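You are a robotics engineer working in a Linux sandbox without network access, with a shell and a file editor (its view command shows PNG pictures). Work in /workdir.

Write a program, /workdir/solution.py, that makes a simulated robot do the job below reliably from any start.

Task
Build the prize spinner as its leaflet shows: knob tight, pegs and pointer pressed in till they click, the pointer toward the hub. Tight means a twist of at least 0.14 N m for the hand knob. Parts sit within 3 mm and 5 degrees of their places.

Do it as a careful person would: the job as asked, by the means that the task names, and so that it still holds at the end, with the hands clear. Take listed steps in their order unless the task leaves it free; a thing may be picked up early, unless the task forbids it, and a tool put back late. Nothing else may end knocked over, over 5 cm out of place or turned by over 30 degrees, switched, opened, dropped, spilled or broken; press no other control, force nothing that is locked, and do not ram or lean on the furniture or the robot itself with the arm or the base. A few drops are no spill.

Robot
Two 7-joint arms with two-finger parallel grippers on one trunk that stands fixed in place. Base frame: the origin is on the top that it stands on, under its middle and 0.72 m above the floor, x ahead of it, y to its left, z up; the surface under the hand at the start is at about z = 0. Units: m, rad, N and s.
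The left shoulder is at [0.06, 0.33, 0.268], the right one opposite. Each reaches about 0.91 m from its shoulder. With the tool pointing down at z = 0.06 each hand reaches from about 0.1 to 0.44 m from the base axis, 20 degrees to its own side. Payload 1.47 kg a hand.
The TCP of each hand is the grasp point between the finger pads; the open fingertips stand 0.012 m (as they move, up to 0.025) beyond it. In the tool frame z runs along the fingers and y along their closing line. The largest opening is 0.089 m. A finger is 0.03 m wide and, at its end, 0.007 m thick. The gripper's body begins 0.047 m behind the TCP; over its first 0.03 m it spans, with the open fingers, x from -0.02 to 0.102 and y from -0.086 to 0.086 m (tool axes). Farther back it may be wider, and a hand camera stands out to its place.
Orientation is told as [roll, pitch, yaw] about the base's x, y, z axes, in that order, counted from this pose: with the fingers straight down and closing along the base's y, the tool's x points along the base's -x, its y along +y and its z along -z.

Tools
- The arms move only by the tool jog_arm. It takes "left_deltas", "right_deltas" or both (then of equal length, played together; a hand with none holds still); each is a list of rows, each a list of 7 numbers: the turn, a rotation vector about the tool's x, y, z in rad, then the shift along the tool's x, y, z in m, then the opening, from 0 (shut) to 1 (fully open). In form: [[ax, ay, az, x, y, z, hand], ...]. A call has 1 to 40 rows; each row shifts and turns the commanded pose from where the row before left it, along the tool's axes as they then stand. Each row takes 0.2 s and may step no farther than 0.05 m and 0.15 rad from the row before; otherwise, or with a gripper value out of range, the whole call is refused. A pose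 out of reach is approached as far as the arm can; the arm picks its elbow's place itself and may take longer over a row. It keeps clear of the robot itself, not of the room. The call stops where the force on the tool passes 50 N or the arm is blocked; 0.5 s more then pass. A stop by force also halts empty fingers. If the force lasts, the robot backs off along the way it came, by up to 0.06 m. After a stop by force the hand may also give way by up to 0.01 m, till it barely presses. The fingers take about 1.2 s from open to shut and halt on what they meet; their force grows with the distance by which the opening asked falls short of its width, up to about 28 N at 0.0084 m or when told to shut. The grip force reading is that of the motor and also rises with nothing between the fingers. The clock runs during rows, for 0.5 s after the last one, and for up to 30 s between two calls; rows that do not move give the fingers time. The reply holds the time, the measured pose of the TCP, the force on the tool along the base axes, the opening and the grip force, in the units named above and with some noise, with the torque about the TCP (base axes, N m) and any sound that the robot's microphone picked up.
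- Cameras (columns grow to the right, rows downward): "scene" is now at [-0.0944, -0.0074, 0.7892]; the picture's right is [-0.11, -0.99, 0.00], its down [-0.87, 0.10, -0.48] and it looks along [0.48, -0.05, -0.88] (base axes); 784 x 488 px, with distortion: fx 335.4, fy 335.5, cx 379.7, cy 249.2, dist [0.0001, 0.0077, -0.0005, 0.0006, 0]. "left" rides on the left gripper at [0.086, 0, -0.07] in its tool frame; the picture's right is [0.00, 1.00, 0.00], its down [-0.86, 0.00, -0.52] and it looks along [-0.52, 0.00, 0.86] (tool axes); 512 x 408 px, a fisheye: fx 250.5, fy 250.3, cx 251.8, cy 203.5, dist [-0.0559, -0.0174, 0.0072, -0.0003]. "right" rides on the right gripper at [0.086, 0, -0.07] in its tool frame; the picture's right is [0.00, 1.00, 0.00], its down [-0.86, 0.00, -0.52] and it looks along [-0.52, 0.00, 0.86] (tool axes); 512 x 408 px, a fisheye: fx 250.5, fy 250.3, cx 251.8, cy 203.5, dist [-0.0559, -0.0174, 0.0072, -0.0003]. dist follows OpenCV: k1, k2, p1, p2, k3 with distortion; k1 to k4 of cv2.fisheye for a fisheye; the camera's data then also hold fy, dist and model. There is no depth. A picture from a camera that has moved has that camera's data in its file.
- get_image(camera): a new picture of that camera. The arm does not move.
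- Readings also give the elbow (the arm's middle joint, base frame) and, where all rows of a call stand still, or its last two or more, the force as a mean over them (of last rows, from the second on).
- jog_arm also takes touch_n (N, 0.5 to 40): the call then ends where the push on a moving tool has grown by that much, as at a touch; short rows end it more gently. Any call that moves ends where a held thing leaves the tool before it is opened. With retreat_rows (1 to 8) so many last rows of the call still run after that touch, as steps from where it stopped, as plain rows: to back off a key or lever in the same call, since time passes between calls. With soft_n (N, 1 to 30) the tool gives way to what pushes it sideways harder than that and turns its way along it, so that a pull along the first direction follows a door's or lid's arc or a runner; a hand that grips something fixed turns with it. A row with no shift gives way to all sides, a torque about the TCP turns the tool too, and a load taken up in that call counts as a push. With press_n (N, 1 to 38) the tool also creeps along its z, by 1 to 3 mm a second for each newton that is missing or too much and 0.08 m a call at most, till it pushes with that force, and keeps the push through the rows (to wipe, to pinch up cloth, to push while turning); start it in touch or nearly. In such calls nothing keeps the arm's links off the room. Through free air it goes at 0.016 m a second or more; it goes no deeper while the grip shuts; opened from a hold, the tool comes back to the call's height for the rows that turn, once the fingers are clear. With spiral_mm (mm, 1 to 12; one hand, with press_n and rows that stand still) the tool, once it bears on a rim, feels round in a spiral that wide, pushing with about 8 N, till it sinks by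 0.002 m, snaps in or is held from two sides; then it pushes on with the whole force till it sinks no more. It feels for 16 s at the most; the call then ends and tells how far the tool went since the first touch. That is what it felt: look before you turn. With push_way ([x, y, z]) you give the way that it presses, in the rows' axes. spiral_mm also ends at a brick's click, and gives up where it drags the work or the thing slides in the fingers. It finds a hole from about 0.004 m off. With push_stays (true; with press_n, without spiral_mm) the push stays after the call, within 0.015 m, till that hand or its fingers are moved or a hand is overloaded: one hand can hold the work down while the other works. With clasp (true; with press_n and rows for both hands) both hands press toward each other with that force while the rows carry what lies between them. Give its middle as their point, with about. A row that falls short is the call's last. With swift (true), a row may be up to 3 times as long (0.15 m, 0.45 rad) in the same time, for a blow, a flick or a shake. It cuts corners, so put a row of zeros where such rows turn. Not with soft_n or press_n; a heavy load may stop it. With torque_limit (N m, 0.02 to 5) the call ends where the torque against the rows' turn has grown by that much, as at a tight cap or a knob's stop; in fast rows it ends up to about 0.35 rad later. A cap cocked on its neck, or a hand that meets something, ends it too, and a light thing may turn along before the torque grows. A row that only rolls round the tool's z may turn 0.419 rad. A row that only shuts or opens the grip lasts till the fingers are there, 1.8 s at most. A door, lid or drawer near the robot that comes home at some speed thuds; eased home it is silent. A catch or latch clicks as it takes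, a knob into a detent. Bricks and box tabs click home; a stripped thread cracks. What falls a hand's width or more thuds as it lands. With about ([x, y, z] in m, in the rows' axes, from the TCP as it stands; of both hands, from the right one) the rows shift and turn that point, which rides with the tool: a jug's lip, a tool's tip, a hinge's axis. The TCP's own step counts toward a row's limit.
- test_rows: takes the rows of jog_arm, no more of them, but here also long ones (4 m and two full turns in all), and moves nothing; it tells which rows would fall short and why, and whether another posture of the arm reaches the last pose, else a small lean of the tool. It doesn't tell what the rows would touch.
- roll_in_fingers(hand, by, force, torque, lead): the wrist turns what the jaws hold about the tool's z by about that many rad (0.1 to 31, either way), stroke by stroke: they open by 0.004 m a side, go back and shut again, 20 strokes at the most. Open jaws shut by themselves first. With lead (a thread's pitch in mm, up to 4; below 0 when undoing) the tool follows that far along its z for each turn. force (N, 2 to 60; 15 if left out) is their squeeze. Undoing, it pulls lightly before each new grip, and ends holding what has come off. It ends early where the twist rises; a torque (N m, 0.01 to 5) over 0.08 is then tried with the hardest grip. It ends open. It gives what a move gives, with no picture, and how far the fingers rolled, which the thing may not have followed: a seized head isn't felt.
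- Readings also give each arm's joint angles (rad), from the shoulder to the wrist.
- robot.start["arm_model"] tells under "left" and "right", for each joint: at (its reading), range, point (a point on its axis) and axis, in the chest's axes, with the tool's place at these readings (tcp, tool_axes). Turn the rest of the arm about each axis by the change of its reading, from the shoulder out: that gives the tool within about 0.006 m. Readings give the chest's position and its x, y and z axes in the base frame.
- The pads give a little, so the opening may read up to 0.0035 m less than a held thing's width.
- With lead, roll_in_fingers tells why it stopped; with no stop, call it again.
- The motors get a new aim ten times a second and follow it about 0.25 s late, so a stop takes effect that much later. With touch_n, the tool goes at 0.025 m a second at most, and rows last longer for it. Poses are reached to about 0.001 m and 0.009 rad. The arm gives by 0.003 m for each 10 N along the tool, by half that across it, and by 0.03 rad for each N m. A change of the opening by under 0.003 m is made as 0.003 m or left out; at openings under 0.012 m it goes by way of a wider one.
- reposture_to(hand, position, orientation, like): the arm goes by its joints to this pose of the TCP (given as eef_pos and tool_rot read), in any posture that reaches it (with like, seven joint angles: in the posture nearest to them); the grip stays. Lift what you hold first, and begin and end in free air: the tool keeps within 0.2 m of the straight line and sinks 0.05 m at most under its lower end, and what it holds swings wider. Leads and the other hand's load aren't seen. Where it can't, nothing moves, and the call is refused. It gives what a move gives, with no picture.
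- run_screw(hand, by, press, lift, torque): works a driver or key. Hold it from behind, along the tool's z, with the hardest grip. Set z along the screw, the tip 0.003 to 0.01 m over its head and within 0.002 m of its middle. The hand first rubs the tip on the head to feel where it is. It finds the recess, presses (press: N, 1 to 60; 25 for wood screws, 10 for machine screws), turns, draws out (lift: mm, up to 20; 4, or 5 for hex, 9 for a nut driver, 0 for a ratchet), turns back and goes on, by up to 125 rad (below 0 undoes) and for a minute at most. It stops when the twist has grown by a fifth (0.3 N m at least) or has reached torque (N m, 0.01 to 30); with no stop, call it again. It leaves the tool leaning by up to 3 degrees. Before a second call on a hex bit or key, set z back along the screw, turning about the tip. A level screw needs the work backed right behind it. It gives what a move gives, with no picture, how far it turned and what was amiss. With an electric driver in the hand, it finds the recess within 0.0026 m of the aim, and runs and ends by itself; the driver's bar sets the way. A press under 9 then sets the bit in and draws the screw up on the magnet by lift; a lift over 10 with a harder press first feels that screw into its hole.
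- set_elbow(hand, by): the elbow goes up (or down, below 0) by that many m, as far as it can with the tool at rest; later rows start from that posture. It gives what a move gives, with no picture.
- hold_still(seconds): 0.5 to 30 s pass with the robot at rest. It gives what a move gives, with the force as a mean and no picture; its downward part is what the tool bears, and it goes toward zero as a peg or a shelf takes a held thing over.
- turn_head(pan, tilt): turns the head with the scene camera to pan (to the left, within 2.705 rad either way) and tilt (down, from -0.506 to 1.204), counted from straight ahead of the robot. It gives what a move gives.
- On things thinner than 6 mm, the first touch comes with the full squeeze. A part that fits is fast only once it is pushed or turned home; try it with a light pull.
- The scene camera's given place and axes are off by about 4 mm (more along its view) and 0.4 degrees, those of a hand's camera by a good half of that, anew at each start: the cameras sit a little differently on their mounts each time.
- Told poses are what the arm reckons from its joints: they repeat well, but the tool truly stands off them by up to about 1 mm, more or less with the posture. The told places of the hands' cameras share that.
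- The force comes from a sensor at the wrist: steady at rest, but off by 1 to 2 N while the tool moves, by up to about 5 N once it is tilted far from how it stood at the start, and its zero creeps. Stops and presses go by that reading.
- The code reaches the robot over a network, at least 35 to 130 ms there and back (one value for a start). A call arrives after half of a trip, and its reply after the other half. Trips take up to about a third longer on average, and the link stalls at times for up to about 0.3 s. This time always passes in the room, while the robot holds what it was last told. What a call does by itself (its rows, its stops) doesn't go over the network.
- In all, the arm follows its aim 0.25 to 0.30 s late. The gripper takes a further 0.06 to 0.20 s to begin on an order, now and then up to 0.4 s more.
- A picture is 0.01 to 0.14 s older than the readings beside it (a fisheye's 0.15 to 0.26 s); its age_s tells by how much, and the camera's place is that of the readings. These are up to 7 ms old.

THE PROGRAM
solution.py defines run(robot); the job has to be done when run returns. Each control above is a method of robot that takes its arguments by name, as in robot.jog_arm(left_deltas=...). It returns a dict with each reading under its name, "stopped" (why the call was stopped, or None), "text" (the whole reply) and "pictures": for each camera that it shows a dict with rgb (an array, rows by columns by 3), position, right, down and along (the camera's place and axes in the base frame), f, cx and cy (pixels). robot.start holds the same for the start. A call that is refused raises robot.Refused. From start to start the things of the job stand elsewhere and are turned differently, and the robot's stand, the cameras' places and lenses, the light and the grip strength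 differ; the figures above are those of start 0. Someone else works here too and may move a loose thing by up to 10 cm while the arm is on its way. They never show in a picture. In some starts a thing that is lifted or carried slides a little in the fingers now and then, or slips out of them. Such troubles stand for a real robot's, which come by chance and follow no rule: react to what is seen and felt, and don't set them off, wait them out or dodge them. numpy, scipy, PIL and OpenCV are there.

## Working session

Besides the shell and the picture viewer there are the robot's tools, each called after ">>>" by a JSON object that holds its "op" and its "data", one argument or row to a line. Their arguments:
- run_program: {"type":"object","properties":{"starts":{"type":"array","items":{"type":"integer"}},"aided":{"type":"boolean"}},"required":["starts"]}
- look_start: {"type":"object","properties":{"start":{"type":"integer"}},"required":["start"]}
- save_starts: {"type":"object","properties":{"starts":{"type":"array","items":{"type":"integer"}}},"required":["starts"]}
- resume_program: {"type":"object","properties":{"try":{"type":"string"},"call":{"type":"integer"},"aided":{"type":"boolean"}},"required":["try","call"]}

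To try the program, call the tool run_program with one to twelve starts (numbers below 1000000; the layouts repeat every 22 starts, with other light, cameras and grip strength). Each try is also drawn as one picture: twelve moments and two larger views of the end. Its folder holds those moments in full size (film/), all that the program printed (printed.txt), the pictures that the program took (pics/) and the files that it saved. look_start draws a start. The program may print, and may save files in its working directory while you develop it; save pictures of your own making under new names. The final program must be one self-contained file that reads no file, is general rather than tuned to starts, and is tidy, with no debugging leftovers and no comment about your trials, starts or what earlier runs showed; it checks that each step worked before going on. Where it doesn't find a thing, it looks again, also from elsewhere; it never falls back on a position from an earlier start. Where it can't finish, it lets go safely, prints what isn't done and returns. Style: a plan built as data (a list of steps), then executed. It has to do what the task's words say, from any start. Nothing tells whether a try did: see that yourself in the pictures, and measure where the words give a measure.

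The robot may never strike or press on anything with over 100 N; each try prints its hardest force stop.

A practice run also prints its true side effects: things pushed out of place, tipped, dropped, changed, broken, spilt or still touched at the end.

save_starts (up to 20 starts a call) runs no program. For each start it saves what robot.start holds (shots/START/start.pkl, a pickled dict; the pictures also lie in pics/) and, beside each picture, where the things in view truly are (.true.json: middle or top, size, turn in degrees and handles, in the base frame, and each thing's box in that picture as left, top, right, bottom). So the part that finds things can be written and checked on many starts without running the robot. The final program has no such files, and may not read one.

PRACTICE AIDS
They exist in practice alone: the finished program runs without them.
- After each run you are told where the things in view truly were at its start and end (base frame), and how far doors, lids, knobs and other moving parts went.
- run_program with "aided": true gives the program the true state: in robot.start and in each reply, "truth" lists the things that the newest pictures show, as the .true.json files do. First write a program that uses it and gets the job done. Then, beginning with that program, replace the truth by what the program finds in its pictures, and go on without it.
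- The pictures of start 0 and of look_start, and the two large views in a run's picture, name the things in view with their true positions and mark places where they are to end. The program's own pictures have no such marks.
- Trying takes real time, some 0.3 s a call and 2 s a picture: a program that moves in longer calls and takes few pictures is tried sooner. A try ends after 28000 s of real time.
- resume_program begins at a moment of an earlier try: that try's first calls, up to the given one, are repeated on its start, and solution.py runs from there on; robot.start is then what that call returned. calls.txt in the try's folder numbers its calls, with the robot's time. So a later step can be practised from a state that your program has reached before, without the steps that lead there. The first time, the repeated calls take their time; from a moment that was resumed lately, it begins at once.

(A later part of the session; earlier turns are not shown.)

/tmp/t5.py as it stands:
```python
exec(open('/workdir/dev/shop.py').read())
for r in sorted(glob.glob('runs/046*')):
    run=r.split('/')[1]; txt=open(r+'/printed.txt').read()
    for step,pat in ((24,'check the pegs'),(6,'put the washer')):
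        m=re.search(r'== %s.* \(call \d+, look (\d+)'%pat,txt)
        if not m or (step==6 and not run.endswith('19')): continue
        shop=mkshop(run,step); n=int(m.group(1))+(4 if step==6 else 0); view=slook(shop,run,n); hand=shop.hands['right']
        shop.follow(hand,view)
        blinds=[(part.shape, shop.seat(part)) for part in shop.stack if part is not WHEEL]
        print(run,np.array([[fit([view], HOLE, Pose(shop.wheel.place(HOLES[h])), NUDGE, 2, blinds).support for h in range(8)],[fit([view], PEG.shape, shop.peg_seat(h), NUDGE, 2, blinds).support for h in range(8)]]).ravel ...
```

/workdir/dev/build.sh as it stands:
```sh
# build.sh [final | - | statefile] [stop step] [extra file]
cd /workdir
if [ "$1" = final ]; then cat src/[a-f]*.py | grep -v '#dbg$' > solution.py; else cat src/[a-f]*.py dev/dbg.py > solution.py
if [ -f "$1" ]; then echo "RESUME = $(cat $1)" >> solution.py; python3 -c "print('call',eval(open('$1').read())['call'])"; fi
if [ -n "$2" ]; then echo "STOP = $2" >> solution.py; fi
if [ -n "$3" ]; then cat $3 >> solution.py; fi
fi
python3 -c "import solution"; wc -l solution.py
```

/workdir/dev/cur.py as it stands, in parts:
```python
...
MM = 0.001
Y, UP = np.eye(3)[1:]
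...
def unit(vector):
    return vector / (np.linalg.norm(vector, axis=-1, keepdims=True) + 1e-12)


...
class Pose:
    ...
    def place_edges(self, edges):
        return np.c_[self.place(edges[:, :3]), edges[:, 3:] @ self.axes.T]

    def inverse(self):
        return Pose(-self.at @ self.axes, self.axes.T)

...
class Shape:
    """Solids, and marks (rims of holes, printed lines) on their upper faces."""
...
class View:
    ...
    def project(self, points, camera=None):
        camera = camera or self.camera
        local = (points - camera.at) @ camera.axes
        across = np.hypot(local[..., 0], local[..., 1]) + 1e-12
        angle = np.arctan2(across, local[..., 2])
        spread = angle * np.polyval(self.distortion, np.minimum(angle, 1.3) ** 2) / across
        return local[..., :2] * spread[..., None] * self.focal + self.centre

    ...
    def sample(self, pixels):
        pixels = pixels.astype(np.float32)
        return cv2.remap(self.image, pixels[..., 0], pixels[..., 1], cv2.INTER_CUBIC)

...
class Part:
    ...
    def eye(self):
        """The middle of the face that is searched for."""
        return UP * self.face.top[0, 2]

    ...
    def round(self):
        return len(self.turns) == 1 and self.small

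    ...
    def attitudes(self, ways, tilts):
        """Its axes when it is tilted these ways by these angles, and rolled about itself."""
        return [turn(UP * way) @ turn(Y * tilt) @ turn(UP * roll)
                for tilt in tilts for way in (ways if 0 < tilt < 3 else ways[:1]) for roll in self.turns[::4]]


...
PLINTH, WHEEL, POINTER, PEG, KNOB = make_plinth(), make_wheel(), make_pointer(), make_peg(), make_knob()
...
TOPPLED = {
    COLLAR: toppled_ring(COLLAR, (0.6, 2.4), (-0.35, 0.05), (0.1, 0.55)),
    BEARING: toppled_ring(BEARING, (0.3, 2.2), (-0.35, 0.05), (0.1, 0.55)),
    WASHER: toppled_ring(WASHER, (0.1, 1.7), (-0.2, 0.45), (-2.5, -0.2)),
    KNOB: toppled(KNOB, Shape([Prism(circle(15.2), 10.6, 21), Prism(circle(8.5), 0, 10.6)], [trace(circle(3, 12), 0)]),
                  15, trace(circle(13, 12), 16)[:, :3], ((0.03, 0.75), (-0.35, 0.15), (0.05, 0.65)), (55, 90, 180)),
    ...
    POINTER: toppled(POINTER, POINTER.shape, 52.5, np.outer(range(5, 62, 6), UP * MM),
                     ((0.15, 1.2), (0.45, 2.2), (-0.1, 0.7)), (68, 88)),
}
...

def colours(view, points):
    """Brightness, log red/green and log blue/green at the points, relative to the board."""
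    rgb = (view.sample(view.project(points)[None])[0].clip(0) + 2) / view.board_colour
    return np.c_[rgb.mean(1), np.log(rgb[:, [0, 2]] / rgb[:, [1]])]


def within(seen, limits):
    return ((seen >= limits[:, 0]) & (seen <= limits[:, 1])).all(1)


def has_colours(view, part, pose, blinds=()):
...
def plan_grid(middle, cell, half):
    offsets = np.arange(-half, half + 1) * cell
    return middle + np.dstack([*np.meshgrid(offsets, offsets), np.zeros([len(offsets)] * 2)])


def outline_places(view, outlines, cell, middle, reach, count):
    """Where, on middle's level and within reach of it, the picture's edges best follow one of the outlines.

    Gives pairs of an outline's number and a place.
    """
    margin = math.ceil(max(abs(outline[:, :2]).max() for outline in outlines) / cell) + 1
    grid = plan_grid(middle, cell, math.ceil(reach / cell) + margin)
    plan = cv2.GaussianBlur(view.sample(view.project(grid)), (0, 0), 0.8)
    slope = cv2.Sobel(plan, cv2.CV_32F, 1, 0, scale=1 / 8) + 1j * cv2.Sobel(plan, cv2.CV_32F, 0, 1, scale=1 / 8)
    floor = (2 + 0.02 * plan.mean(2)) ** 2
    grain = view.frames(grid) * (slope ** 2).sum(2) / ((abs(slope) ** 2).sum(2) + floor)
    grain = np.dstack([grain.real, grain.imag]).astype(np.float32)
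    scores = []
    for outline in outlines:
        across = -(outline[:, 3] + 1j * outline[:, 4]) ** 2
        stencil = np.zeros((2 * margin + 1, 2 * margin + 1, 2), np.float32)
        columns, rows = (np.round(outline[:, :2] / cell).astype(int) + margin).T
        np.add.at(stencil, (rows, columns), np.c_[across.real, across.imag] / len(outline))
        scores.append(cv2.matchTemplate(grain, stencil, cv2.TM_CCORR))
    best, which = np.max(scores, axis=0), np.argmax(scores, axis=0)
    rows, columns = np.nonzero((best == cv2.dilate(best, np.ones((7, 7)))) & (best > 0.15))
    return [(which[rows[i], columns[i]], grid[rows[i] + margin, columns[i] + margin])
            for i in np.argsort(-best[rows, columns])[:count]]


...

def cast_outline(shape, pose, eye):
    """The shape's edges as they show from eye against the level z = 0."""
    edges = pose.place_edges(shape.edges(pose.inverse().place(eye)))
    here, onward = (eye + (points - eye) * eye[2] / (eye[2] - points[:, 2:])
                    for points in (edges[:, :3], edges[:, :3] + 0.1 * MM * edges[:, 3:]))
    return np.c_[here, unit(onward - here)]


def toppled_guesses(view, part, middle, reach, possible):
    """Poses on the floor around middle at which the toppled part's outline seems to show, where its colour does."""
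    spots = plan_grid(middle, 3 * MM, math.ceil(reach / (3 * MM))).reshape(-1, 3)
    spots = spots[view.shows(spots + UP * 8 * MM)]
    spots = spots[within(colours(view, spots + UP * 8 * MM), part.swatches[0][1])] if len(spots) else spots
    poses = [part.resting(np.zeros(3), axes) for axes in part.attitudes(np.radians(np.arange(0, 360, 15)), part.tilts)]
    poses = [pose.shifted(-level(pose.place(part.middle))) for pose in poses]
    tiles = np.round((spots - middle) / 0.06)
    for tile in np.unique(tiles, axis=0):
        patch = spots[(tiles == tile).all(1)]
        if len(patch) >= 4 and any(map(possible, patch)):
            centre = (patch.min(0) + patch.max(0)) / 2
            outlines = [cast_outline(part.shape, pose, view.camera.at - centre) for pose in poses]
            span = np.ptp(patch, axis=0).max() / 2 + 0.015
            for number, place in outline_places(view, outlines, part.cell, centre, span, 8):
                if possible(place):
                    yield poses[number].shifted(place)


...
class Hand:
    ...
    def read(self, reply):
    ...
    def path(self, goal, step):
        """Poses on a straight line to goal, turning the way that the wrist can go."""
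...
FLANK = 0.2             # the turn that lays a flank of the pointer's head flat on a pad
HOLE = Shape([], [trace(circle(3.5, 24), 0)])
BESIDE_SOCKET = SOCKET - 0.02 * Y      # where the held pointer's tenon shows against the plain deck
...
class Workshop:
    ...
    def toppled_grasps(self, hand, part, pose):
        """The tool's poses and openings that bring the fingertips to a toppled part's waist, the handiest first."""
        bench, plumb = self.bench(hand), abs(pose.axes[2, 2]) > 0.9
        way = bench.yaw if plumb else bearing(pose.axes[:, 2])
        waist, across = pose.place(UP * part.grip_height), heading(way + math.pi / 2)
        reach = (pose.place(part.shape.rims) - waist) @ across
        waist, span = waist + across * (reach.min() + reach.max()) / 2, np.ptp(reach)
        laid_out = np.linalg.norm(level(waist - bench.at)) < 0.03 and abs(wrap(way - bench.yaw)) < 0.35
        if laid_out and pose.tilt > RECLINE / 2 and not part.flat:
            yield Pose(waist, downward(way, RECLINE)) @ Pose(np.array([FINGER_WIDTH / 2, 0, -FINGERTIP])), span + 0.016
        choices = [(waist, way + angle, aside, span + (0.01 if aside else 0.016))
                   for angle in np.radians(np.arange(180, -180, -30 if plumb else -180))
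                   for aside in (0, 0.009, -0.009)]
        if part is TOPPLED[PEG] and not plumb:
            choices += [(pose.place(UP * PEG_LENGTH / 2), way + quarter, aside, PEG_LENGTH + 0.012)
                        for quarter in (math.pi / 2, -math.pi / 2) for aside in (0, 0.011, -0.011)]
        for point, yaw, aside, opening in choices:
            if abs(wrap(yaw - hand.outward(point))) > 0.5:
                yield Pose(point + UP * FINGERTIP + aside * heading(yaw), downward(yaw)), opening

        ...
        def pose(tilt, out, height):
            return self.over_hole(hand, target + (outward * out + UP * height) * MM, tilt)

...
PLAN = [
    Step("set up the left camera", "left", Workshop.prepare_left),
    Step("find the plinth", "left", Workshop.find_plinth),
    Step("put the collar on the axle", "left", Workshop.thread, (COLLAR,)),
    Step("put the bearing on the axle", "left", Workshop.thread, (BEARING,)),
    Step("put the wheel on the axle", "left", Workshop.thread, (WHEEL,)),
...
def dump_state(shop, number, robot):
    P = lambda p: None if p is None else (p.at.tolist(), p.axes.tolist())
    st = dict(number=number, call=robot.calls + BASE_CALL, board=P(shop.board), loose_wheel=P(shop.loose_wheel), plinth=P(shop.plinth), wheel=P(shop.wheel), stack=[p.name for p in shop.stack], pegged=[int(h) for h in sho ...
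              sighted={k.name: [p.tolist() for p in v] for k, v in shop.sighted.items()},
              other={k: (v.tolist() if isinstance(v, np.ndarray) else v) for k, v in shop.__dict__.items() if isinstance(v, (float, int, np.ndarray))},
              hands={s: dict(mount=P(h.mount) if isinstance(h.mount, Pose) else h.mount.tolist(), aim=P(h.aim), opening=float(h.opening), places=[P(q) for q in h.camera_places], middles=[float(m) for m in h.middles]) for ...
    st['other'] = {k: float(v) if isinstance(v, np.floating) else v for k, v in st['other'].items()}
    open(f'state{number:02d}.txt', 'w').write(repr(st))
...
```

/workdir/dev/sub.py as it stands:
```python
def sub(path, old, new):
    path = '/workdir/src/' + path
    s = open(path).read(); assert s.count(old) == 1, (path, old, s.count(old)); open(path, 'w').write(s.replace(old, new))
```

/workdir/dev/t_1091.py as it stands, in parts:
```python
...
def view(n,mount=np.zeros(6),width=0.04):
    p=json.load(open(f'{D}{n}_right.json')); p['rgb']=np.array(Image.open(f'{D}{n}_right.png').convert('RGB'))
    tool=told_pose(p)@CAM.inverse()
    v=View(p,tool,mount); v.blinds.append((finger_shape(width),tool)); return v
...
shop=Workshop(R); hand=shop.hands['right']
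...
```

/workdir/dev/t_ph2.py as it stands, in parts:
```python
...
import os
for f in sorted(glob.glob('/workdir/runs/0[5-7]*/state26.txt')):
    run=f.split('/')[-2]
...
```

```bash
cd /workdir; cat dev/topdata.py; wc -l dev/t[1-5].py; cat dev/t5.py; cat dev/e_ptr.py; cat dev/e_top.py; nproc
```

```text
exec(open('/workdir/dev/shop.py').read())
def shopfor(run,n):
    if glob.glob(f'/workdir/runs/{run}/state40.txt'): return mkshop(run,40)
    if run.startswith('051'): return mkshop(run,0)
    calls=[int(l.split()[0]) for l in open(f'/workdir/runs/{run}/calls.txt') if 'get_image' in l]
    step=max(k for k in range(28) if glob.glob(f'/workdir/runs/{run}/state{k:02d}.txt') and eval(open(f'/workdir/runs/{run}/state{k:02d}.txt').read())['call']<calls[n])
    return mkshop(run,step)
PARTS={p.name:p for p in (COLLAR,BEARING,WASHER,KNOB,POINTER,PEG)}
def toppled_in(v,name):
    ring=name in('collar','bearing','washer')
    return [t for t in v.truth if t['name'].endswith(name) and 12<t['tilt']<(168 if ring else 999)]
def cases():
    out=[]
    for run in [f'051_start{k}' for k in range(8)]+['040_start0']:
        for f in sorted(glob.glob(f'/workdir/runs/{run}/look*.pkl')):
            n=int(f.split('/')[-1][4:7]); v=loadview(f)
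            if v.reply[v.side+'_eef_pos'][2]<.17: continue
            for name in PARTS:
                if any(v.shows(np.array([t['centre']]))[0] and np.linalg.norm(level(v.camera.at-t['centre']))<.2 for t in toppled_in(v,name)): out.append((run,n,name))
    return out
  28 dev/t1.py
  21 dev/t2.py
  29 dev/t3.py
  12 dev/t4.py
  10 dev/t5.py
 100 total
exec(open('/workdir/dev/off.py').read())
MR=np.r_[np.array([1.7878,0.5258,-0.236])/1e3,np.radians([0.0226,0.1367,0.1013])]
V=[look('025_start0',n,MR) for n in range(0,22)]
rel=[v.told.inverse()@v.tool for v in V]
nom=Pose(np.mean([r.at for r in rel],0),Rotation.from_matrix([r.axes for r in rel]).mean().as_matrix())
crops=[]
for n in (1,2,3,4,5,12):
    v=V[n]; v.tool=v.told@nom
    crops.append(draw(v,[],v.tool.place(np.array([0,0,.025])),36,6,.55))
save('v/a.png',crops,3)
def run(robot):
    robot = Spy(robot); self = Workshop(robot); load_state(self); hand = self.hands['right']; part=POINTER
    def truth(tag): print(tag,[(t['name'],np.round(np.array(t["centre"])*1000).tolist(), t["tilt"],t['yaw']) for t in robot.truth if "pointer" in t["name"] or 'plinth' in t['name']])
    self.pick(hand, part); truth('picked')
    def over_socket(height): return self.plinth @ Pose(SOCKET + UP * height)
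    for h in (0.03,0.008):
        hand.travel(hand.holding_at(over_socket(h)))
        view = hand.look(); truth('over')
        self.check_hold(hand, view)
        blinds = self.built() + [(part.shape, view.tool @ hand.load.hold)]
        sighting = fit([view], PLINTH.shape, self.plinth, [2 * MM, 2 * MM, 0.1 * MM, 0, 0, 0.05], 8, blinds)
        print("  plinth", sighting.pose.at / MM, np.degrees(sighting.pose.yaw), sighting.support, sighting.count)
        self.plinth = sighting.pose
        sighting = fit([view], Shape([], [PLINTH.shape.marks]), self.plinth, [MM, MM, 0, 0, 0, 0], 3, blinds)
        print("  socket", sighting.pose.at / MM, sighting.support, sighting.count)
        self.plinth = sighting.pose
    mouth = over_socket(0)
    hand.move(hand.holding_at(over_socket(2*MM)),0.01)
    idle = hand.force[2]
    for dx,dy in [(0,0),(0,0),(0,-.5),(0,.5),(.5,0),(-.5,0),(0,-1),(0,1),(1,0),(-1,0),(0,0),(0,0)]:
        spot=mouth.shifted(np.array([dx,dy,0])*MM)
        hand.jog([hand.holding_at(spot.shifted(UP*h*MM)) for h in (3,3,2,1)])
        log=['at %s'%np.round((hand.carried.at-mouth.at)/MM,2)]
        for height, force in hand.push(hand.load.hold.at, spot.at, idle):
            log.append('%.1f/%.1f'%((mouth.at[2]-height)/MM,force))
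            if force>6 or mouth.at[2]-height>5*MM: break
        print('TRY',dx,dy,' '.join(log), np.round((hand.carried.at-mouth.at)/MM,2))
        if mouth.at[2]-height>1.5*MM: last=(dx,dy)
        if (dx,dy)!=(0,0) or 1:
            log=[]
            for i in range(10):
                hand.jog([hand.aim.shifted(UP*1.5*MM)]); log.append('%.1f/%.1f'%((mouth.at[2]-hand.carried.at[2])/MM,hand.force[2]-idle))
                if hand.carried.at[2]>mouth.at[2]+1*MM or hand.force[2]-idle<-3: break
            print('  up',' '.join(log))
    for n in range(6):
        spot=mouth.shifted(np.array([*last,0])*MM)
        hand.jog([hand.holding_at(spot.shifted(UP*h*MM)) for h in (3,3,2,1)])
        log=[]
        for height, force in hand.push(hand.load.hold.at, spot.at, idle):
            d=(mouth.at[2]-height)/MM
            log.append('%.1f/%.1f%s'%(d,force,' SNAP'*hand.clicked))
            if force>(6 if d<1.5 else 20) or d>14.5 or hand.clicked: break
        print('FINAL',' '.join(log))
        if d>1.5: break
    hand.ease(); hand.look(); truth('held'); hand.release(); hand.look(); truth('released'); hand.rise(); hand.look(); self.overlook(hand); hand.look(); truth('end')
    print("\n"*60)
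def try_hole(self, hand, mouth):
    outward = unit(level(mouth - self.wheel.at)); along = np.cross(UP, outward)
    target = mouth + along * (-0.4*MM)
    def pose(tilt, out, height):
        return self.over_hole(hand, target + (outward * out + UP * height) * MM, tilt)
    hand.move(pose(PEG_TILT, -1.5, 3), 0.01)
    idle = hand.force[2]
    hand.jog([pose(PEG_TILT, -1.5, height) for height in (1.5, 0, -1.2)])
    offset = (hand.carried.at - mouth) @ along
    hand.jog([pose(PEG_TILT, out, -2) for out in (-1.5, -0.9, -0.3, 0.3, 0.9, 0.9)]
             + [pose(tilt, out, height) for tilt, out, height in np.linspace([PEG_TILT, 0.9, -2], [ROCKING, 0.3, -3.6], 6)[1:]])
    log=[]
    def rec(tag=''):
        log.append('%s%.1f/%.1f%s'%(tag,(mouth[2]-hand.carried.at[2])/MM,hand.force[2]-idle,' SNAP' if hand.clicked else ''))
        state['clicked'] |= hand.clicked
        return hand.force[2]-idle
    state={'clicked':False}
    depths, forces = [mouth[2] - hand.carried.at[2]], [hand.force[2] - idle]; rec()
    hit=False
    for height, force in hand.push(hand.load.hold.at, target + outward * 0.3 * MM, idle):
        rec(); depths.append(mouth[2] - height); forces.append(max(force, forces[-1]))
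        firm = max(2.5, forces[0])
        if force > firm + 2:
            softness = (depths[-1] - np.interp(firm, forces, depths)) / (force - firm)
            if softness < (0.2 if force > 6 else 0.1) * MM: break
            if force > 6: hit=True; break
    print('TRY %.2f'%(offset/MM), 'HIT' if hit else 'miss', ' '.join(log)); log.clear()
    if not hit: return False
    def step(mm,tag=''):
        hand.jog([hand.aim.shifted(-UP*mm*MM - 0.15*mm*MM*heading(hand.outward(mouth)))]); return rec(tag)
    def to(F):
        for i in range(12):
            if step(0.8)>F or state['clicked']: break
    def about(vs,tag):
        p=Pose(hand.carried.at+UP*2*MM); arm=p.inverse()@hand.aim
        hand.jog([Pose(p.at,turn(v))@arm for v in vs]); rec(tag+':')
    k=len(self.pegged)
    to([8,9,10,8,8,9,10,7][k])
    if k in (3,4,5): about([UP*a for a in (.1,0,-.1,0)],'spin')
    if state['clicked']: print('EXP',k,' '.join(log)); return True
    if k!=2:
        for i in range(4):
            hand.ease(); 
            if rec('ease:')<2.5: break
    def truth(tag):
        v=hand.look(); log.append(tag+str([(np.round(np.array(t["centre"])*1000).tolist(), t["tilt"]) for t in hand.robot.truth if "peg" in t["name"] and np.linalg.norm(np.array(t["centre"][:2])-mouth[:2])<.03])); return v
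    truth('held')
    pose=hand.carried; load=hand.load
    hand.release(1.5*MM); truth('loose')
    hand.grip(0.024); truth('open')
    top=level(pose.at)+UP*(mouth[2]+0.0285+FINGERTIP)
    hand.move(hand.aim.shifted(UP*0.03),0.01)
    hand.opening=0.0
    hand.move(Pose(top+UP*0.004, downward(tool_yaw(hand.tool))),0.01); hand.grip(0.0); truth('over')
    idle=hand.force[2]
    for height,force in hand.push(np.array([0,0,FINGERTIP]), level(top), idle):
        log.append('%.1f/%.1f%s'%((mouth[2]+.0285-height)/MM,force,' SNAP' if hand.clicked else '')); state['clicked']|=hand.clicked
        if state['clicked'] or force>22 or height<mouth[2]+0.0285-0.016: break
    hand.ease(8*MM); truth('after')
    print('EXP',k,' '.join(log))
    hand.opening=0.024; hand.move(hand.aim.shifted(UP*0.01)); hand.grip(.024)
    hand.load=load; hand.move(hand.holding_at(Pose(level(pose.at)+UP*(mouth[2]-0.0075),pose.axes)),0.01)
    return True
Workshop.try_hole = try_hole
2
```

```bash
cd /workdir && cat dev/shop.py dev/off.py; grep -l topdata dev/*.py; cat dev/e_drop.py; cat dev/e_real.py | head -50; ls runs | sed 's/_start.*//' | uniq | tr '\n' ' '; grep -l "toppled pointer" runs/*/printed.txt | tr '\n' ' '
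```

```text
# offline workshop from a state file
exec(open('/workdir/dev/off.py').read())
for f in ('d_hands','e_work'): exec(open(f'/workdir/src/{f}.py').read())
def mkshop(run,step):
    st=eval(open(f'/workdir/runs/{run}/state{step:02d}.txt').read())
    P=lambda p: None if p is None else Pose(np.array(p[0]),np.array(p[1]))
    shop=Workshop.__new__(Workshop); parts={p.name:p for p in (COLLAR,BEARING,WHEEL,WASHER,KNOB)}
    shop.plinth,shop.wheel,shop.stack,shop.pegged=P(st['plinth']),P(st['wheel']),[parts[n] for n in st['stack']],set(st['pegged'])
    shop.height_error=st['other']['height_error']; shop.failed_grasps=0; shop.sighted={}; shop.proud=None
    st2=eval(open(sorted(glob.glob(f'/workdir/runs/{run}/state0[02].txt'))[-1]).read()) if glob.glob(f'/workdir/runs/{run}/state0[02].txt') else st
    pl=P(st2['plinth']); shop.board=Pose(level(pl.place(BOARD_MIDDLE))+UP*BOARD).spun(pl.yaw); w=st2['sighted'].get('wheel')
    shop.loose_wheel=Pose(np.array([0,0,-1.]) if not w else np.array(w[0] if len(w[0])==3 else w[0][0]))
    shop.hands={}
    for side,h in st['hands'].items():
        hand=Hand.__new__(Hand); hand.side=side; hand.sign=1 if side=='left' else -1; hand.shoulder=np.array([.06,.33*hand.sign,.268]); hand.mount=np.array(h['mount']); hand.load=None; hand.middles=h['middles']
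        shop.hands[side]=hand
    return shop
def slook(shop,run,n):
    f=glob.glob(f'/workdir/runs/{run}/look{n:03d}_*.pkl')[0]
    return loadview(f,shop.hands['left' if 'left' in f.split('/')[-1] else 'right'].mount)
def tr(v,name): return [(*np.round(np.array(t['centre'])*1000).astype(int).tolist(),t['tilt']) for t in v.truth if name in t['name']]
import sys,glob,pickle,re
sys.path.insert(0,'/workdir/dev')
for f in sorted(glob.glob('/workdir/src/[a-c]*.py')): exec(open(f).read())
from geo import save
np.set_printoptions(precision=2,suppress=True,linewidth=220)
def loadview(path,mount=np.zeros(6)):
    p,r,tr=pickle.load(open(path,'rb')); side='left' if 'left' in path.split('/')[-1] else 'right'
    tool=Pose(np.array(r[side+'_eef_pos']),Rotation.from_euler('xyz',r[side+'_tool_rot']).as_matrix()@TOOL_DOWN)
    v=View(p,tool,mount); v.blinds.append((finger_shape(r[side+'_width']),tool)); v.truth=tr; v.side=side; v.reply=r; return v
def look(run,n,mount=np.zeros(6)): return loadview(glob.glob(f'/workdir/runs/{run}/look{n:03d}_*.pkl')[0],mount)
def oldview(path,side,width,mount=np.zeros(6)):
    p,r=pickle.load(open(path,'rb'))
    A=np.array([[0,1,0],[-.857,0,-.515],[-.515,0,.857]]).T
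    u,_,vt=np.linalg.svd(np.array([p['right'],p['down'],p['along']]).T); R=(u@vt)@A.T
    tool=Pose(np.array(p['position'])-R@[.086,0,-.07],R)
    v=View(p,tool,mount); v.blinds.append((finger_shape(width),tool)); v.truth=r.get('truth'); return v
def draw(v,items,centre=None,half=40,k=8,gamma=1.):
    im=(255*(np.clip(v.image,0,255)/255)**gamma).astype(np.uint8)
    if centre is None: c=np.array([256,204]); x0,y0=0,0; crop=im
    else:
        c=v.project(centre[None])[0].round().astype(int); x0,y0=c-half
        crop=cv2.copyMakeBorder(im,200,200,200,200,cv2.BORDER_CONSTANT)[y0+200:y0+200+2*half,x0+200:x0+200+2*half]
    crop=cv2.resize(crop,None,fx=k,fy=k,interpolation=cv2.INTER_CUBIC)
    for shape,pose,*bl in items:
        m=v.match(shape,pose,1.5,*bl)
        for p,q,w in zip(v.project(pose.place(m.points)),m.pixels,m.weights):
            a=tuple(int(t) for t in (p-[x0,y0]+.5)*k); b=tuple(int(t) for t in (q-[x0,y0]+.5)*k)
            cv2.circle(crop,a,1,(0,255,0) if w>.3 else (255,0,255),-1)
            if w>.3 and k>3: cv2.line(crop,a,b,(0,255,255),1)
    return crop
dev/x11.py
import random
def drop_on_the_way(hand, goal):
    poses = hand.path(goal, 0.04); k = random.randint(1, len(poses) - 1)
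    rows, before = [], hand.aim
    for i, pose in enumerate(poses):
        step = before.inverse() @ pose; before = pose
        rows.append([*map(float, np.r_[turn_vector(step.axes), step.at]), 0.0 if i < k - 2 else (hand.load.part.width + 0.006) / FULL_WIDTH])
    hand.opening = hand.load.part.width + 0.006; name = hand.load.part.name; hand.load = None
    hand.read(hand.robot.jog_arm(**{hand.side + "_deltas": rows[:40]})); hand.aim = hand.tool
    print("DROP", name, k, len(poses))
def _run(robot):
    robot = Spy(robot); shop = Workshop(robot); L, R = shop.hands['left'], shop.hands['right']
    random.seed(int(robot.start['right_eef_pos'][0] * 1e4))
    shop.prepare_left(L); shop.find_plinth(L); dump_state(shop, 0, robot)
    for hand, part in ((L, COLLAR), (L, BEARING), (R, WASHER), (R, KNOB), (R, POINTER), (L, WHEEL)):
        try:
            hand.lost_at = None; shop.pick(hand, part)
            goal = hand.holding_at(shop.plinth @ Pose(SOCKET)) if part is POINTER else hand.holding_at(shop.over_axle(hand, .077))
            goal = Pose(level(goal.at) + UP * hand.aim.at[2] + Y * 0.11 * (part is WHEEL), goal.axes)
            drop_on_the_way(hand, goal)
            at = hand.tool.at
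            if part in (BEARING, POINTER, WHEEL):
                for dy, twist in ((0, 0.6), (0.1, 1.5), (0.2, 0.6)):
                    hand.travel(shop.lookout(hand, np.array([0.3, shop.plinth.at[1] + dy * hand.sign, 0]), twist), FULL_WIDTH); hand.look()
                shop.park(hand)
        except Trouble as t: print(part.name, t); hand.load = None
    for t in robot.get_image(camera='scene')['truth'] if 0 else robot.r.get_image(camera='scene')['truth']:
        if t['name'].split()[-1] in ('collar', 'bearing', 'washer', 'knob', 'pointer', 'wheel'): print('END', t['name'].split()[-1], t['centre'], t['tilt'])

_load = load_state
def load_state(shop):
    n = _load(shop); hand = shop.hands['right']
    hand.aim, hand.opening = hand.tool, 0.0
    foot = Pose(hand.tool.at - UP * 0.0737).spun(tool_yaw(hand.tool) - math.pi - FLANK)
    hand.load = Load(POINTER, hand.tool.inverse() @ foot, Pose(np.array([.414, -.364, .012])).spun(1.57))
    shop.plinth = shop.plinth.shifted(np.array([0, -.001, 0]))
    return n
002 004 005 006 007 008 009 010 011 012 013 014 015 016 017 018 019 020 021 022 023 024 025 026 027 028 029 030 031 032 033 034 035 036 037 038 039 040 041 042 043 044 045 046 050 051 052 053 054 055 056 057 058 059 060 061 062 063 064 065 066 067 068 069 070 071 072 073 074 075 076 077 078 079 080 081 082 083 084 085 086 087 088 089 090 091 092 093 runs/058_start0/printed.txt runs/080_start1025/printed.txt 
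```

```bash
cd /workdir && cat dev/x11.py; cp -r src src_v15; python3 - <<'E'
exec(open('/workdir/dev/sub.py').read())
sub('c_kit.py','''def colours(view, points):
    """Brightness, log red/green and log blue/green at the points, relative to the board."""
    rgb = (view.sample(view.project(points)[None])[0].clip(0) + 2) / view.board_colour
    return np.c_[rgb.mean(1), np.log(rgb[:, [0, 2]] / rgb[:, [1]])]


def within(seen, limits):
    return ((seen >= limits[:, 0]) & (seen <= limits[:, 1])).all(1)
''','''def colours(view, points):
    """Brightness, log red/green and log blue/green at a row or grid of points, relative to the board."""
    rgb = view.sample(np.array(view.project(points), ndmin=3)).reshape(points.shape)
    rgb = (rgb.clip(0) + 2) / view.board_colour
    return np.concatenate([rgb.mean(-1, keepdims=True), np.log(rgb[..., [0, 2]] / rgb[..., [1]])], axis=-1)


def within(seen, limits):
    return ((seen >= limits[:, 0]) & (seen <= limits[:, 1])).all(-1)
''')
sub('c_kit.py','''def outline_places(view, outlines, cell, middle, reach, count):
    """Where, on middle's level and within reach of it, the picture's edges best follow one of the outlines.

    Gives pairs of an outline's number and a place.
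    """''','''def outline_places(view, outlines, cell, middle, reach, count, cores=(), colour=None):
    """Where, on middle's level and within reach of it, the picture's edges best follow one of the outlines.

    With cores, the points within each outline, those places count more at which they show the colour.
    Gives pairs of an outline's number and a place.
    """''')
sub('c_kit.py','''    best, which = np.max(scores, axis=0), np.argmax(scores, axis=0)
''','''    if cores:
        coloured, size = within(colours(view, grid), colour), len(scores[0])
        for score, core in zip(scores, cores):
            corners = np.round(core[:, :2] / cell).astype(int) + margin
            score *= np.sqrt(np.mean([coloured[y:y + size, x:x + size] for x, y in corners], axis=0))
    best, which = np.max(scores, axis=0), np.argmax(scores, axis=0)
''')
sub('c_kit.py','''def cast_outline(shape, pose, eye):
    """The shape's edges as they show from eye against the level z = 0."""
    edges = pose.place_edges(shape.edges(pose.inverse().place(eye)))
    here, onward = (eye + (points - eye) * eye[2] / (eye[2] - points[:, 2:])
                    for points in (edges[:, :3], edges[:, :3] + 0.1 * MM * edges[:, 3:]))
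    return np.c_[here, unit(onward - here)]
''','''def cast(points, eye):
    """The points as they show from eye against the level z = 0."""
    return eye + (points - eye) * eye[2] / (eye[2] - points[:, 2:])


def cast_outline(shape, pose, eye):
    edges = pose.place_edges(shape.edges(pose.inverse().place(eye)))
    here, onward = cast(edges[:, :3], eye), cast(edges[:, :3] + 0.1 * MM * edges[:, 3:], eye)
    return np.c_[here, unit(onward - here)]
''')
sub('c_kit.py','''    spots = plan_grid(middle, 3 * MM, math.ceil(reach / (3 * MM))).reshape(-1, 3)
''','''    (core, colour), = part.swatches
    spots = plan_grid(middle, 3 * MM, math.ceil(reach / (3 * MM))).reshape(-1, 3)
''')
sub('c_kit.py','''spots + UP * 8 * MM), part.swatches[0][1])]''','''spots + UP * 8 * MM), colour)]''')
sub('c_kit.py','''            span = np.ptp(patch, axis=0).max() / 2 + 0.015
            for number, place in outline_places(view, outlines, part.cell, centre, span, 8):''','''            cores = [cast(pose.place(core), view.camera.at - centre) for pose in poses]
            span = np.ptp(patch, axis=0).max() / 2 + 0.015
            for number, place in outline_places(view, outlines, part.cell, centre, span, 8, cores, colour):''')
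sub('c_kit.py','self.turns[::4]]','self.turns[::3]]')
sub('c_kit.py','(68, 88))','(68, 85))')
sub('e_work.py','''        if part is TOPPLED[PEG] and not plumb:
''','''        if part is TOPPLED[POINTER]:
            choices += [(pose.place(UP * along * MM), way + half, 0, POST_WIDTH + 0.012)
                        for along in (34, 24, 15, 6) for half in (math.pi, 0)]
        elif part is TOPPLED[PEG] and not plumb:
''')
sub('e_work.py','''HOLE = Shape(''','''POST_WIDTH = 0.022      # of the pointer's post, from corner to corner
HOLE = Shape(''')
E
sh dev/build.sh; cp solution.py dev/cur.py; cp final_v15.py solution.py; time python3 dev/t_1091.py | tail -50
```

```text
exec(open('/workdir/dev/topdata.py').read())
import io,contextlib
C=cases()+[('039_start6',91,'peg'),('039_start6',92,'peg'),('038_start0',92,'peg')]
if sys.argv[1:]: C=[c for c in C if c[2] in sys.argv[1:]]
def quiet(f,*a):
    buf=io.StringIO()
    with contextlib.redirect_stdout(buf): r=f(*a)
    return r,buf.getvalue()
def one(c):
    run,n,name=c; shop=shopfor(run,n); v=slook(shop,run,n); t=time.time(); part=TOPPLED[PARTS[name]]
    f,txt=quiet(shop.loose,v,part,v.camera.at,.22)
    sup=[x[3] for x in eval(txt.split(part.name)[1])] if f else []
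    ok=[];false=[]; T=[t for t in v.truth if t['name'].endswith(name)]; seen=set(); TT=toppled_in(v,name)
    for p,s in zip(f,sup):
        c=p.place(part.middle); d=[np.linalg.norm(np.cross(unit(np.array(t['centre'])-v.camera.at),c-v.camera.at)) for t in T]; k=int(np.argmin(d))
        if d[k]<(.014 if name!='pointer' else .03):
            if k not in seen and T[k] in TT: ok.append((s,T[k]['centre'],T[k]['tilt'],p))
            seen.add(k)
        else: false.append((s,np.round(c/MM).astype(int).tolist(),p))
    miss=[np.round(np.array(t['centre'])*1000).astype(int).tolist() for k,t in enumerate(T) if t in TT and k not in seen and v.shows(np.array([t['centre']])+UP*.006,shop.built())[0]]
    return run,n,name,time.time()-t,ok,false,miss
if __name__=='__main__':
    from multiprocessing import Pool
    with Pool(2) as p: R=p.map(one,C,1)
    pickle.dump(R,open('/tmp/R.pkl','wb'))
    for name in PARTS:
        r=[x for x in R if x[2]==name]
        if not r: continue
        print(name,len(r),'t %.0f'%np.mean([x[3] for x in r]))
        print('  ok',np.percentile([o[0] for x in r for o in x[4]],[0,5,10,25,50,100]))
        print('  false per view %.1f'%np.mean([len(x[5]) for x in r]),sorted([(o[0],x[0][-1],x[1],o[1]) for x in r for o in x[5]],reverse=True)[:6])
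        print('  miss',[(x[0][-1],x[1],m) for x in r for m in x[6]])
2098 solution.py
[ 0.0012  0.0014 -0.0025 -0.0023  0.0004  0.0042] [ 0.2925 -0.077   0.0601] 0.15567371396844046
   follow [294.0802 -76.0895  60.0689] yaw -3.08 tilt 0.01 sup 0.93 120
   survey 0 True 0.47 0.92
   survey 1 True 0.40 0.90
   survey 2 True 0.55 0.90
   survey 3 True 0.41 0.97
   survey 4 True 0.31 0.96
   survey 5 True 0.40 1.00
   survey 6 True 0.45 1.00
   survey 7 True 0.28 1.00
   plinth yaw -3.28
    found toppled pointer [(407.2, -163.2, 41.7, 0.75, 85), (393.7, -88.4, 53.4, 0.51, 96)]
tool far [ 0.3854 -0.1062  0.1814] near [ 0.4003 -0.1261  0.1468] 111.92554796158639
    found toppled pointer [(406.0, -163.3, 43.0, 0.85, 84)]
toppled pointer [ 0.406  -0.1633  0.043 ] [[-0.0075 -0.9865 -0.1635]
 [ 0.0964 -0.1635  0.9818]
 [-0.9953 -0.0084  0.0963]]
nb []
   grasp: 4 free 0
grasp (array([ 0.4035, -0.1485,  0.0691]), np.float64(-80.54595173163682), 0.034)
    found toppled pointer [(406.2, -163.1, 42.0, 0.88, 83)]
   measured [ 400.7617 -131.5266   45.6211] tilt 83 way 99 sup 0.85
measured (array([ 0.406 , -0.1629,  0.0419]), array([[-0.0096, -0.9866, -0.1626],
       [ 0.1172, -0.1626,  0.9797],
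       [-0.9931, -0.0097,  0.1172]]))
   grasp: 4 free 0
grasp (array([ 0.4035, -0.1482,  0.0683]), np.float64(-80.5780108616121), 0.034)
tool far [ 0.3914 -0.1255  0.1809] near [ 0.4006 -0.1316  0.1469] 112.45981521790246
    found pointer [(400.9, -131.4, 37.1, 0.45)]
pointer [ 0.4009 -0.1314  0.0371] [[ 0.1863  0.9825  0.    ]
 [-0.9825  0.1863  0.    ]
 [ 0.      0.      1.    ]]
nb []
   grasp: 7 free 0
grasp (array([ 0.4009, -0.1314,  0.1083]), np.float64(112.19723131615956), 0.048)
measured None
    found toppled pointer [(406.1, -163.1, 42.4, 0.89, 84)]
toppled pointer [ 0.4061 -0.1631  0.0424] [[-0.0035 -0.9864 -0.1646]
 [ 0.1141 -0.1639  0.9799]
 [-0.9935 -0.0153  0.1132]]
nb []
   grasp: 4 free 0
grasp (array([ 0.4036, -0.1484,  0.0688]), np.float64(-80.4663948070148), 0.034)
    found toppled pointer [(406.3, -163.5, 43.3, 0.82, 84)]
   measured [ 400.8064 -131.7134   46.0597] tilt 83 way 100 sup 0.86
measured (array([ 0.4061, -0.1631,  0.0424]), array([[-0.007 , -0.9864, -0.1643],
       [ 0.1155, -0.164 ,  0.9797],
       [-0.9933, -0.0121,  0.1151]]))
   grasp: 4 free 0
grasp (array([ 0.4036, -0.1484,  0.0688]), np.float64(-80.47762286949903), 0.034)
real	1m38.635s
user	1m38.590s
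sys	0m0.244s
```

```bash
cd /workdir && cat > dev/mk1091.py <<'E'
import sys; sys.path.insert(0,'/workdir/dev')
from t_1091 import *
import os; os.chdir('/workdir/dev')
class C: calls=776
shop.loose_wheel=Pose(np.array([0,0,-1.]))
dump_state(shop,26,C)
st=eval(open('state26.txt').read())
for h in st['hands'].values(): h['aim']=None; h['opening']=0.0888
st['hands']['left']['mount']=[0.]*6
open('st1091.txt','w').write(repr(st)); print(st)
E
python3 dev/mk1091.py | tail -1 | cut -c1-1500
cat > dev/e_1091.py <<'E'
_load = load_state
def load_state(shop):
    n = _load(shop); shop.hands['right'].lost_at = np.array([.40, -.14, .2]); return n
for s in PLAN: s.attempts = 2
E
sh dev/build.sh dev/st1091.txt 99 dev/e_1091.py; sed -n 770,778p runs/093_start1091/calls.txt
(OMP_NUM_THREADS=1 nice python3 dev/x11.py pointer peg > /tmp/x11_new.txt 2>&1 &)
```

```text
{'number': 26, 'call': 776, 'board': ([0.3592065508196035, -0.02930601018175255, 0.012], [[0.9993908270190958, 0.03489949670250097, 0.0], [-0.03489949670250097, 0.9993908270190958, 0.0], [0.0, 0.0, 1.0]]), 'loose_wheel': ([0.0, 0.0, -1.0], [[1.0, 0.0, 0.0], [0.0, 1.0, 0.0], [0.0, 0.0, 1.0]]), 'plinth': ([0.2940802428594299, -0.07608950066242705, 0.03707602575150529], [[0.9983624149412323, 0.05720566783729027, 0.0], [-0.05720566783729029, 0.9983624149412323, 0.0], [0.0, 0.0, 0.9999999999999999]]), 'wheel': ([0.2940802428594299, -0.07608950066242705, 0.06007602575150529], [[0.9985569703632874, 0.05370267161783481, 0.0], [-0.05370267161783481, 0.9985569703632874, 0.0], [0.0, 0.0, 1.0]]), 'stack': ['collar', 'bearing', 'wheel', 'washer', 'knob'], 'pegged': [0, 1, 2, 3, 4, 5, 6, 7], 'offsets': [], 'sighted': {}, 'other': {'height_error': 0.0010760257515052898, 'failed_grasps': 0, 'slid': [0.0, 0.0, 0.0]}, 'hands': {'left': {'mount':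 [0.0, 0.0, 0.0, 0.0, 0.0, 0.0], 'aim': None, 'opening': 0.0888, 'places': [], 'middles': []}, 'right': {'mount': [0.0011523857455454827, 0.001429504091273424, -0.002501517218169796, -0.002286201559641633, 0.0003657394071142794, 0.004248389121492096], 'aim': None, 'opening': 0.0888, 'places': [], 'middles': []}}}
call 776
2104 solution.py
770 1309.0 s jog_arm
771 1309.5 s get_image
772 1311.1 s jog_arm
773 1312.3 s jog_arm
774 1313.5 s jog_arm
775 1316.8 s jog_arm
776 1317.3 s get_image
777 1319.5 s jog_arm
778 1320.0 s get_image
```

>>> {"op": "resume_program", "data": {
  "try": "093_start1091",
  "call": 776
}}

```text
start 1091: the program ran to its end; ended at 1594 s after 127 calls; force stops 0; side effects: none; picture: runs/094_start1091/film.png
truly, at the start (base frame, m): spinner plinth middle [0.318, -0.079, 0.055], turned -91.0 degrees; axle collar middle [0.249, 0.327, 0.019], turned -91.0 degrees; thrust bearing middle [0.248, 0.252, 0.017], turned -91.0 degrees; thick washer middle [0.379, -0.398, 0.022], turned -91.0 degrees; painted wheel middle [0.421, 0.273, 0.026], turned -91.0 degrees; wheel peg middle [0.236, -0.223, 0.029], turned -1.0 degrees; wheel peg middle [0.236, -0.281, 0.029], turned -1.0 degrees; wheel peg middle [0.235, -0.339, 0.029], turned -1.0 degrees; wheel peg middle [0.234, -0.397, 0.029], turned -1.0 degrees; wheel peg middle [0.296, -0.223, 0.029], turned -1.0 degrees; wheel peg middle [0.296, -0.281, 0.029], turned -1.0 degrees; wheel peg middle [0.295, -0.339, 0.029], turned -1.0 degrees; wheel peg middle [0.294, -0.397, 0.029], turned -1.0 degrees; hand knob middle [0.38, -0.32, 0.023], turned -1.0 degrees; wheel pointer middle [0.38, -0.24, 0.046], turned -91.0 degrees; spinner board middle [0.359, -0.029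, 0.013], turned -91.0 degrees
truly, at the end (base frame, m): spinner plinth middle [0.319, -0.078, 0.055], turned -93.0 degrees; axle collar middle [0.295, -0.077, 0.043], turned -107.0 degrees; thrust bearing middle [0.295, -0.077, 0.054], turned -66.0 degrees; thick washer middle [0.294, -0.077, 0.088], turned -146.0 degrees; painted wheel middle [0.294, -0.077, 0.072], turned -93.0 degrees; wheel peg middle [0.222, -0.043, 0.075], turned -101.0 degrees; wheel peg middle [0.26, -0.15, 0.075], turned -129.0 degrees; wheel peg middle [0.366, -0.112, 0.075], turned -160.0 degrees; wheel peg middle [0.37, -0.05, 0.075], turned -175.0 degrees; wheel peg middle [0.329, -0.005, 0.075], turned -174.0 degrees; wheel peg middle [0.219, -0.104, 0.075], turned -26.0 degrees; wheel peg middle [0.321, -0.153, 0.075], turned 61.0 degrees; wheel peg middle [0.268, -0.002, 0.075], turned -89.0 degrees; hand knob middle [0.294, -0.077, 0.102], turned 93.0 degrees; wheel pointer middle [0.4, -0.083, 0.056], turned -94.0 degrees; spinner board middle [0.359, -0.03, 0.013], turned -91.0 degrees
```

```bash
cd /workdir; cp final_v15.py solution.py; grep -v "^ *push\|^ *tap\|survey\|^$" runs/094_start1091/printed.txt | cut -c1-200 | head -90; cat /tmp/x11_new.txt; pgrep -f x11 | wc -l
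```

```text
== press in the pointer (call 0, look 0, t 1317)
    found toppled pointer [(407.5, -160.1, 42.1, 0.7, 66)]
    found pointer [(401.0, -126.7, 37.1, 0.46)]
   grasp: 6 free 0
    found toppled pointer [(406.1, -163.4, 42.6, 0.84, 84)]
   grasp: 4 free 0
    found toppled pointer [(407.0, -164.5, 43.2, 0.89, 84)]
   measured [ 401.1821 -132.4052   47.1081] tilt 83 way 100 sup 0.76
   grasp: 4 free 0
  gripped 0.016 [-0.1769  0.1559 -7.8224]
   centred by 0.2608710197121167
     tug 1.8 0.0
     tug 3.4 -0.1
     tug 4.5 0.2
     tug 5.4 -0.1
   lay out: lean 1.05 tilt 1.45 False
   put back [-0.3473  0.8257  3.7527] stopped in row 8 (right hand): the force on the tool changed by as much as was asked; the commanded pose now lies on the row's line, as far along as the tool got
    found pointer [(400.8, -349.8, 12.0, 0.48)]
   grasp: 8 free 0
    found toppled pointer [(409.7, -310.5, 16.9, 0.93, 84)]
   grasp: 15 free 0
    found toppled pointer [(409.2, -311.5, 17.6, 0.92, 84)]
   measured [ 408.0838 -343.4839   22.2951] tilt 84 way -92 sup 0.84
   grasp: 15 free 0
  gripped 0.022 [ 0.7233  0.5007 -8.6752]
   centred by -0.9244383767559317
     tug 2.3 -0.1
     tug 3.2 -0.4
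     tug 4.3 -0.2
     tug 5.2 -0.3
   lay out: lean -0.41 tilt 0.00 True
   put back [ 0.9049  0.6461 -0.3574] stopped in row 8 (right hand): the force on the tool changed by as much as was asked; the commanded pose now lies on the row's line, as far along as the tool got
    found pointer [(408.0, -364.6, 14.0, 0.9)]
    found pointer [(408.0, -364.6, 14.0, 0.9)]
   grasp: 8 free 0
    found pointer [(407.8, -364.8, 14.0, 0.9)]
    found toppled pointer [(290.9, -118.5, 73.3, 0.58, 63), (388.2, -353.2, 17.3, 0.57, 70), (435.5, -334.7, 14.0, 0.56, 37), (309.4, -130.0, 73.1, 0.52, 63)]
    found pointer [(407.8, -364.7, 14.0, 0.88)]
    found pointer [(407.8, -364.7, 14.0, 0.88)]
   grasp: 8 free 1
    found pointer [(407.6, -363.8, 14.0, 0.71)]
   foot [ 407.7128 -364.4036   13.2948]
    found pointer [(407.6, -363.8, 14.0, 0.72)]
   grasp: 8 free 1
  gripped 0.0216 [-0.2188 -0.7678 -0.4   ]
   centred by -0.022381267819449047
   follow [294.6755 -75.1207  60.0715] yaw -3.40 tilt 0.05 sup 0.94 37
  gauge 1.9120813943300368
   hold pointer [-0.6483  0.4761  0.0005] [ 0.0694  0.2079 -1.7251] sup 0.78 0.79 | 0.69 shift -1.0
   hold pointer [-0.3321  0.0928  0.0011] [ 0.0589  0.1572 -0.0708] sup 0.72 0.77 | 0.77 shift 0.0
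  socket [294.3355 -75.5493  37.076 ] -3.2689674712539207 1.0 28
   ~ 122 jog_arm ['heard: snap']
== leave the spinner in its place (call 123, look 18, t 1586)
== look the spinner over (call 123, look 18, t 1586)
   follow [294.098  -75.9981  60.0631] yaw -3.28 tilt 0.02 sup 0.91 124
   plinth yaw -3.17
  pointer [-1.3835 -0.4187  0.    ] 0.9221212863922119 92
== clear the hand away (call 126, look 19, t 1590)
The spinner is built.
pointer 24 t 11
  ok [0.58 0.68 0.75 0.78 0.84 0.93]
  false per view 0.3 [(0.61, '7', 32, [456, -157, 36]), (0.58, '0', 36, [304, 58, 24]), (0.58, '0', 30, [392, -143, 54]), (0.57, '0', 29, [386, -146, 58]), (0.53, '5', 32, [366, -162, 44]), (0.52, '1', 39, [367, 177, 41])]
  miss []
peg 19 t 7
  ok [0.57 0.6  0.64 0.73 0.85 0.97]
  false per view 3.7 [(0.85, '0', 37, [202, -158, 43]), (0.84, '0', 37, [216, -168, 44]), (0.72, '0', 29, [358, -230, 30]), (0.72, '0', 28, [355, -231, 26]), (0.7, '6', 92, [373, -239, 31]), (0.69, '0', 36, [368, -229, 32])]
  miss [('0', 24, [270, -136, 74]), ('0', 24, [389, -117, 42]), ('0', 25, [389, -117, 42]), ('0', 25, [443, -189, 18]), ('0', 34, [389, -117, 42]), ('0', 35, [389, -117, 42])]
0
```

```bash
cd /workdir && mkdir -p /tmp/old/dev && for f in off shop topdata x11; do sed 's#/workdir/src/#/workdir/src_v15/#; s#/workdir/dev/\(off\|shop\|topdata\).py#/tmp/old/dev/\1.py#' dev/$f.py > /tmp/old/dev/$f.py; done
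for d in dev /tmp/old/dev; do sed 's#^def quiet#C=[c for n in PARTS for c in [k for k in C if k[2]==n][::(1 if n=="peg" else 3)][:19 if n=="peg" else 8]]\ndef quiet#' $d/x11.py > $d/x11s.py; done
export OMP_NUM_THREADS=1
echo OLD; timeout 150 python3 /tmp/old/dev/x11s.py peg collar bearing washer knob | cut -c1-260; echo NEW; timeout 100 python3 dev/x11s.py collar bearing washer knob | cut -c1-260
```

```text
OLD
collar 5 t 4
  ok [0.84 0.85 0.86 0.9  0.94 0.97]
  false per view 0.8 [(0.66, '1', 19, [80, 388, 14]), (0.61, '0', 14, [289, 22, 28]), (0.59, '1', 10, [230, 271, 28]), (0.52, '1', 10, [230, 255, 28])]
  miss []
washer 3 t 2
  ok [0.9  0.91 0.92 0.94 0.98 1.  ]
  false per view 3.7 [(0.99, '6', 35, [288, -214, 26]), (0.98, '6', 35, [270, -214, 26]), (0.98, '6', 35, [238, -214, 27]), (0.91, '6', 21, [364, -263, 31]), (0.84, '6', 35, [318, 109, 23]), (0.7, '6', 35, [419, 151, 20])]
  miss []
knob 8 t 5
  ok [0.87 0.87 0.88 0.91 0.93 1.  ]
  false per view 0.4 [(0.56, '4', 35, [519, -173, 23]), (0.54, '5', 34, [313, -168, 46]), (0.52, '4', 35, [519, -149, 24])]
  miss []
peg 19 t 5
  ok [0.57 0.6  0.64 0.74 0.85 0.97]
  false per view 2.4 [(0.72, '0', 29, [358, -230, 30]), (0.72, '0', 28, [355, -231, 26]), (0.7, '6', 92, [384, -239, 31]), (0.69, '0', 36, [368, -229, 32]), (0.67, '0', 37, [202, -168, 43]), (0.66, '6', 92, [398, -87, 45])]
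  miss [('0', 24, [270, -136, 74]), ('0', 24, [389, -117, 42]), ('0', 25, [389, -117, 42]), ('0', 25, [443, -189, 18]), ('0', 32, [389, -117, 42]), ('0', 33, [389, -117, 42]), ('0', 34, [389, -117, 42]), ('0', 35, [389, -117, 42])]
NEW
collar 5 t 5
  ok [0.84 0.85 0.86 0.9  0.94 0.97]
  false per view 1.0 [(0.66, '1', 19, [80, 388, 14]), (0.61, '0', 14, [289, 21, 29]), (0.56, '1', 41, [237, 248, 28]), (0.55, '1', 41, [409, 261, 52]), (0.51, '1', 10, [229, 255, 26])]
  miss []
washer 3 t 2
  ok [0.9  0.91 0.92 0.94 0.98 1.  ]
  false per view 4.0 [(0.99, '6', 35, [288, -213, 28]), (0.99, '6', 35, [249, -213, 27]), (0.97, '6', 35, [270, -214, 27]), (0.91, '6', 21, [364, -263, 31]), (0.83, '6', 35, [312, 114, 23]), (0.76, '6', 35, [301, 126, 24])]
  miss []
knob 8 t 6
  ok [0.87 0.87 0.88 0.92 0.93 1.  ]
  false per view 1.8 [(0.64, '0', 25, [536, -416, 13]), (0.58, '4', 35, [519, -196, 24]), (0.57, '5', 34, [239, -172, 47]), (0.55, '5', 34, [508, -403, 24]), (0.55, '4', 35, [520, -105, 23]), (0.55, '4', 35, [519, -134, 24])]
  miss []
```

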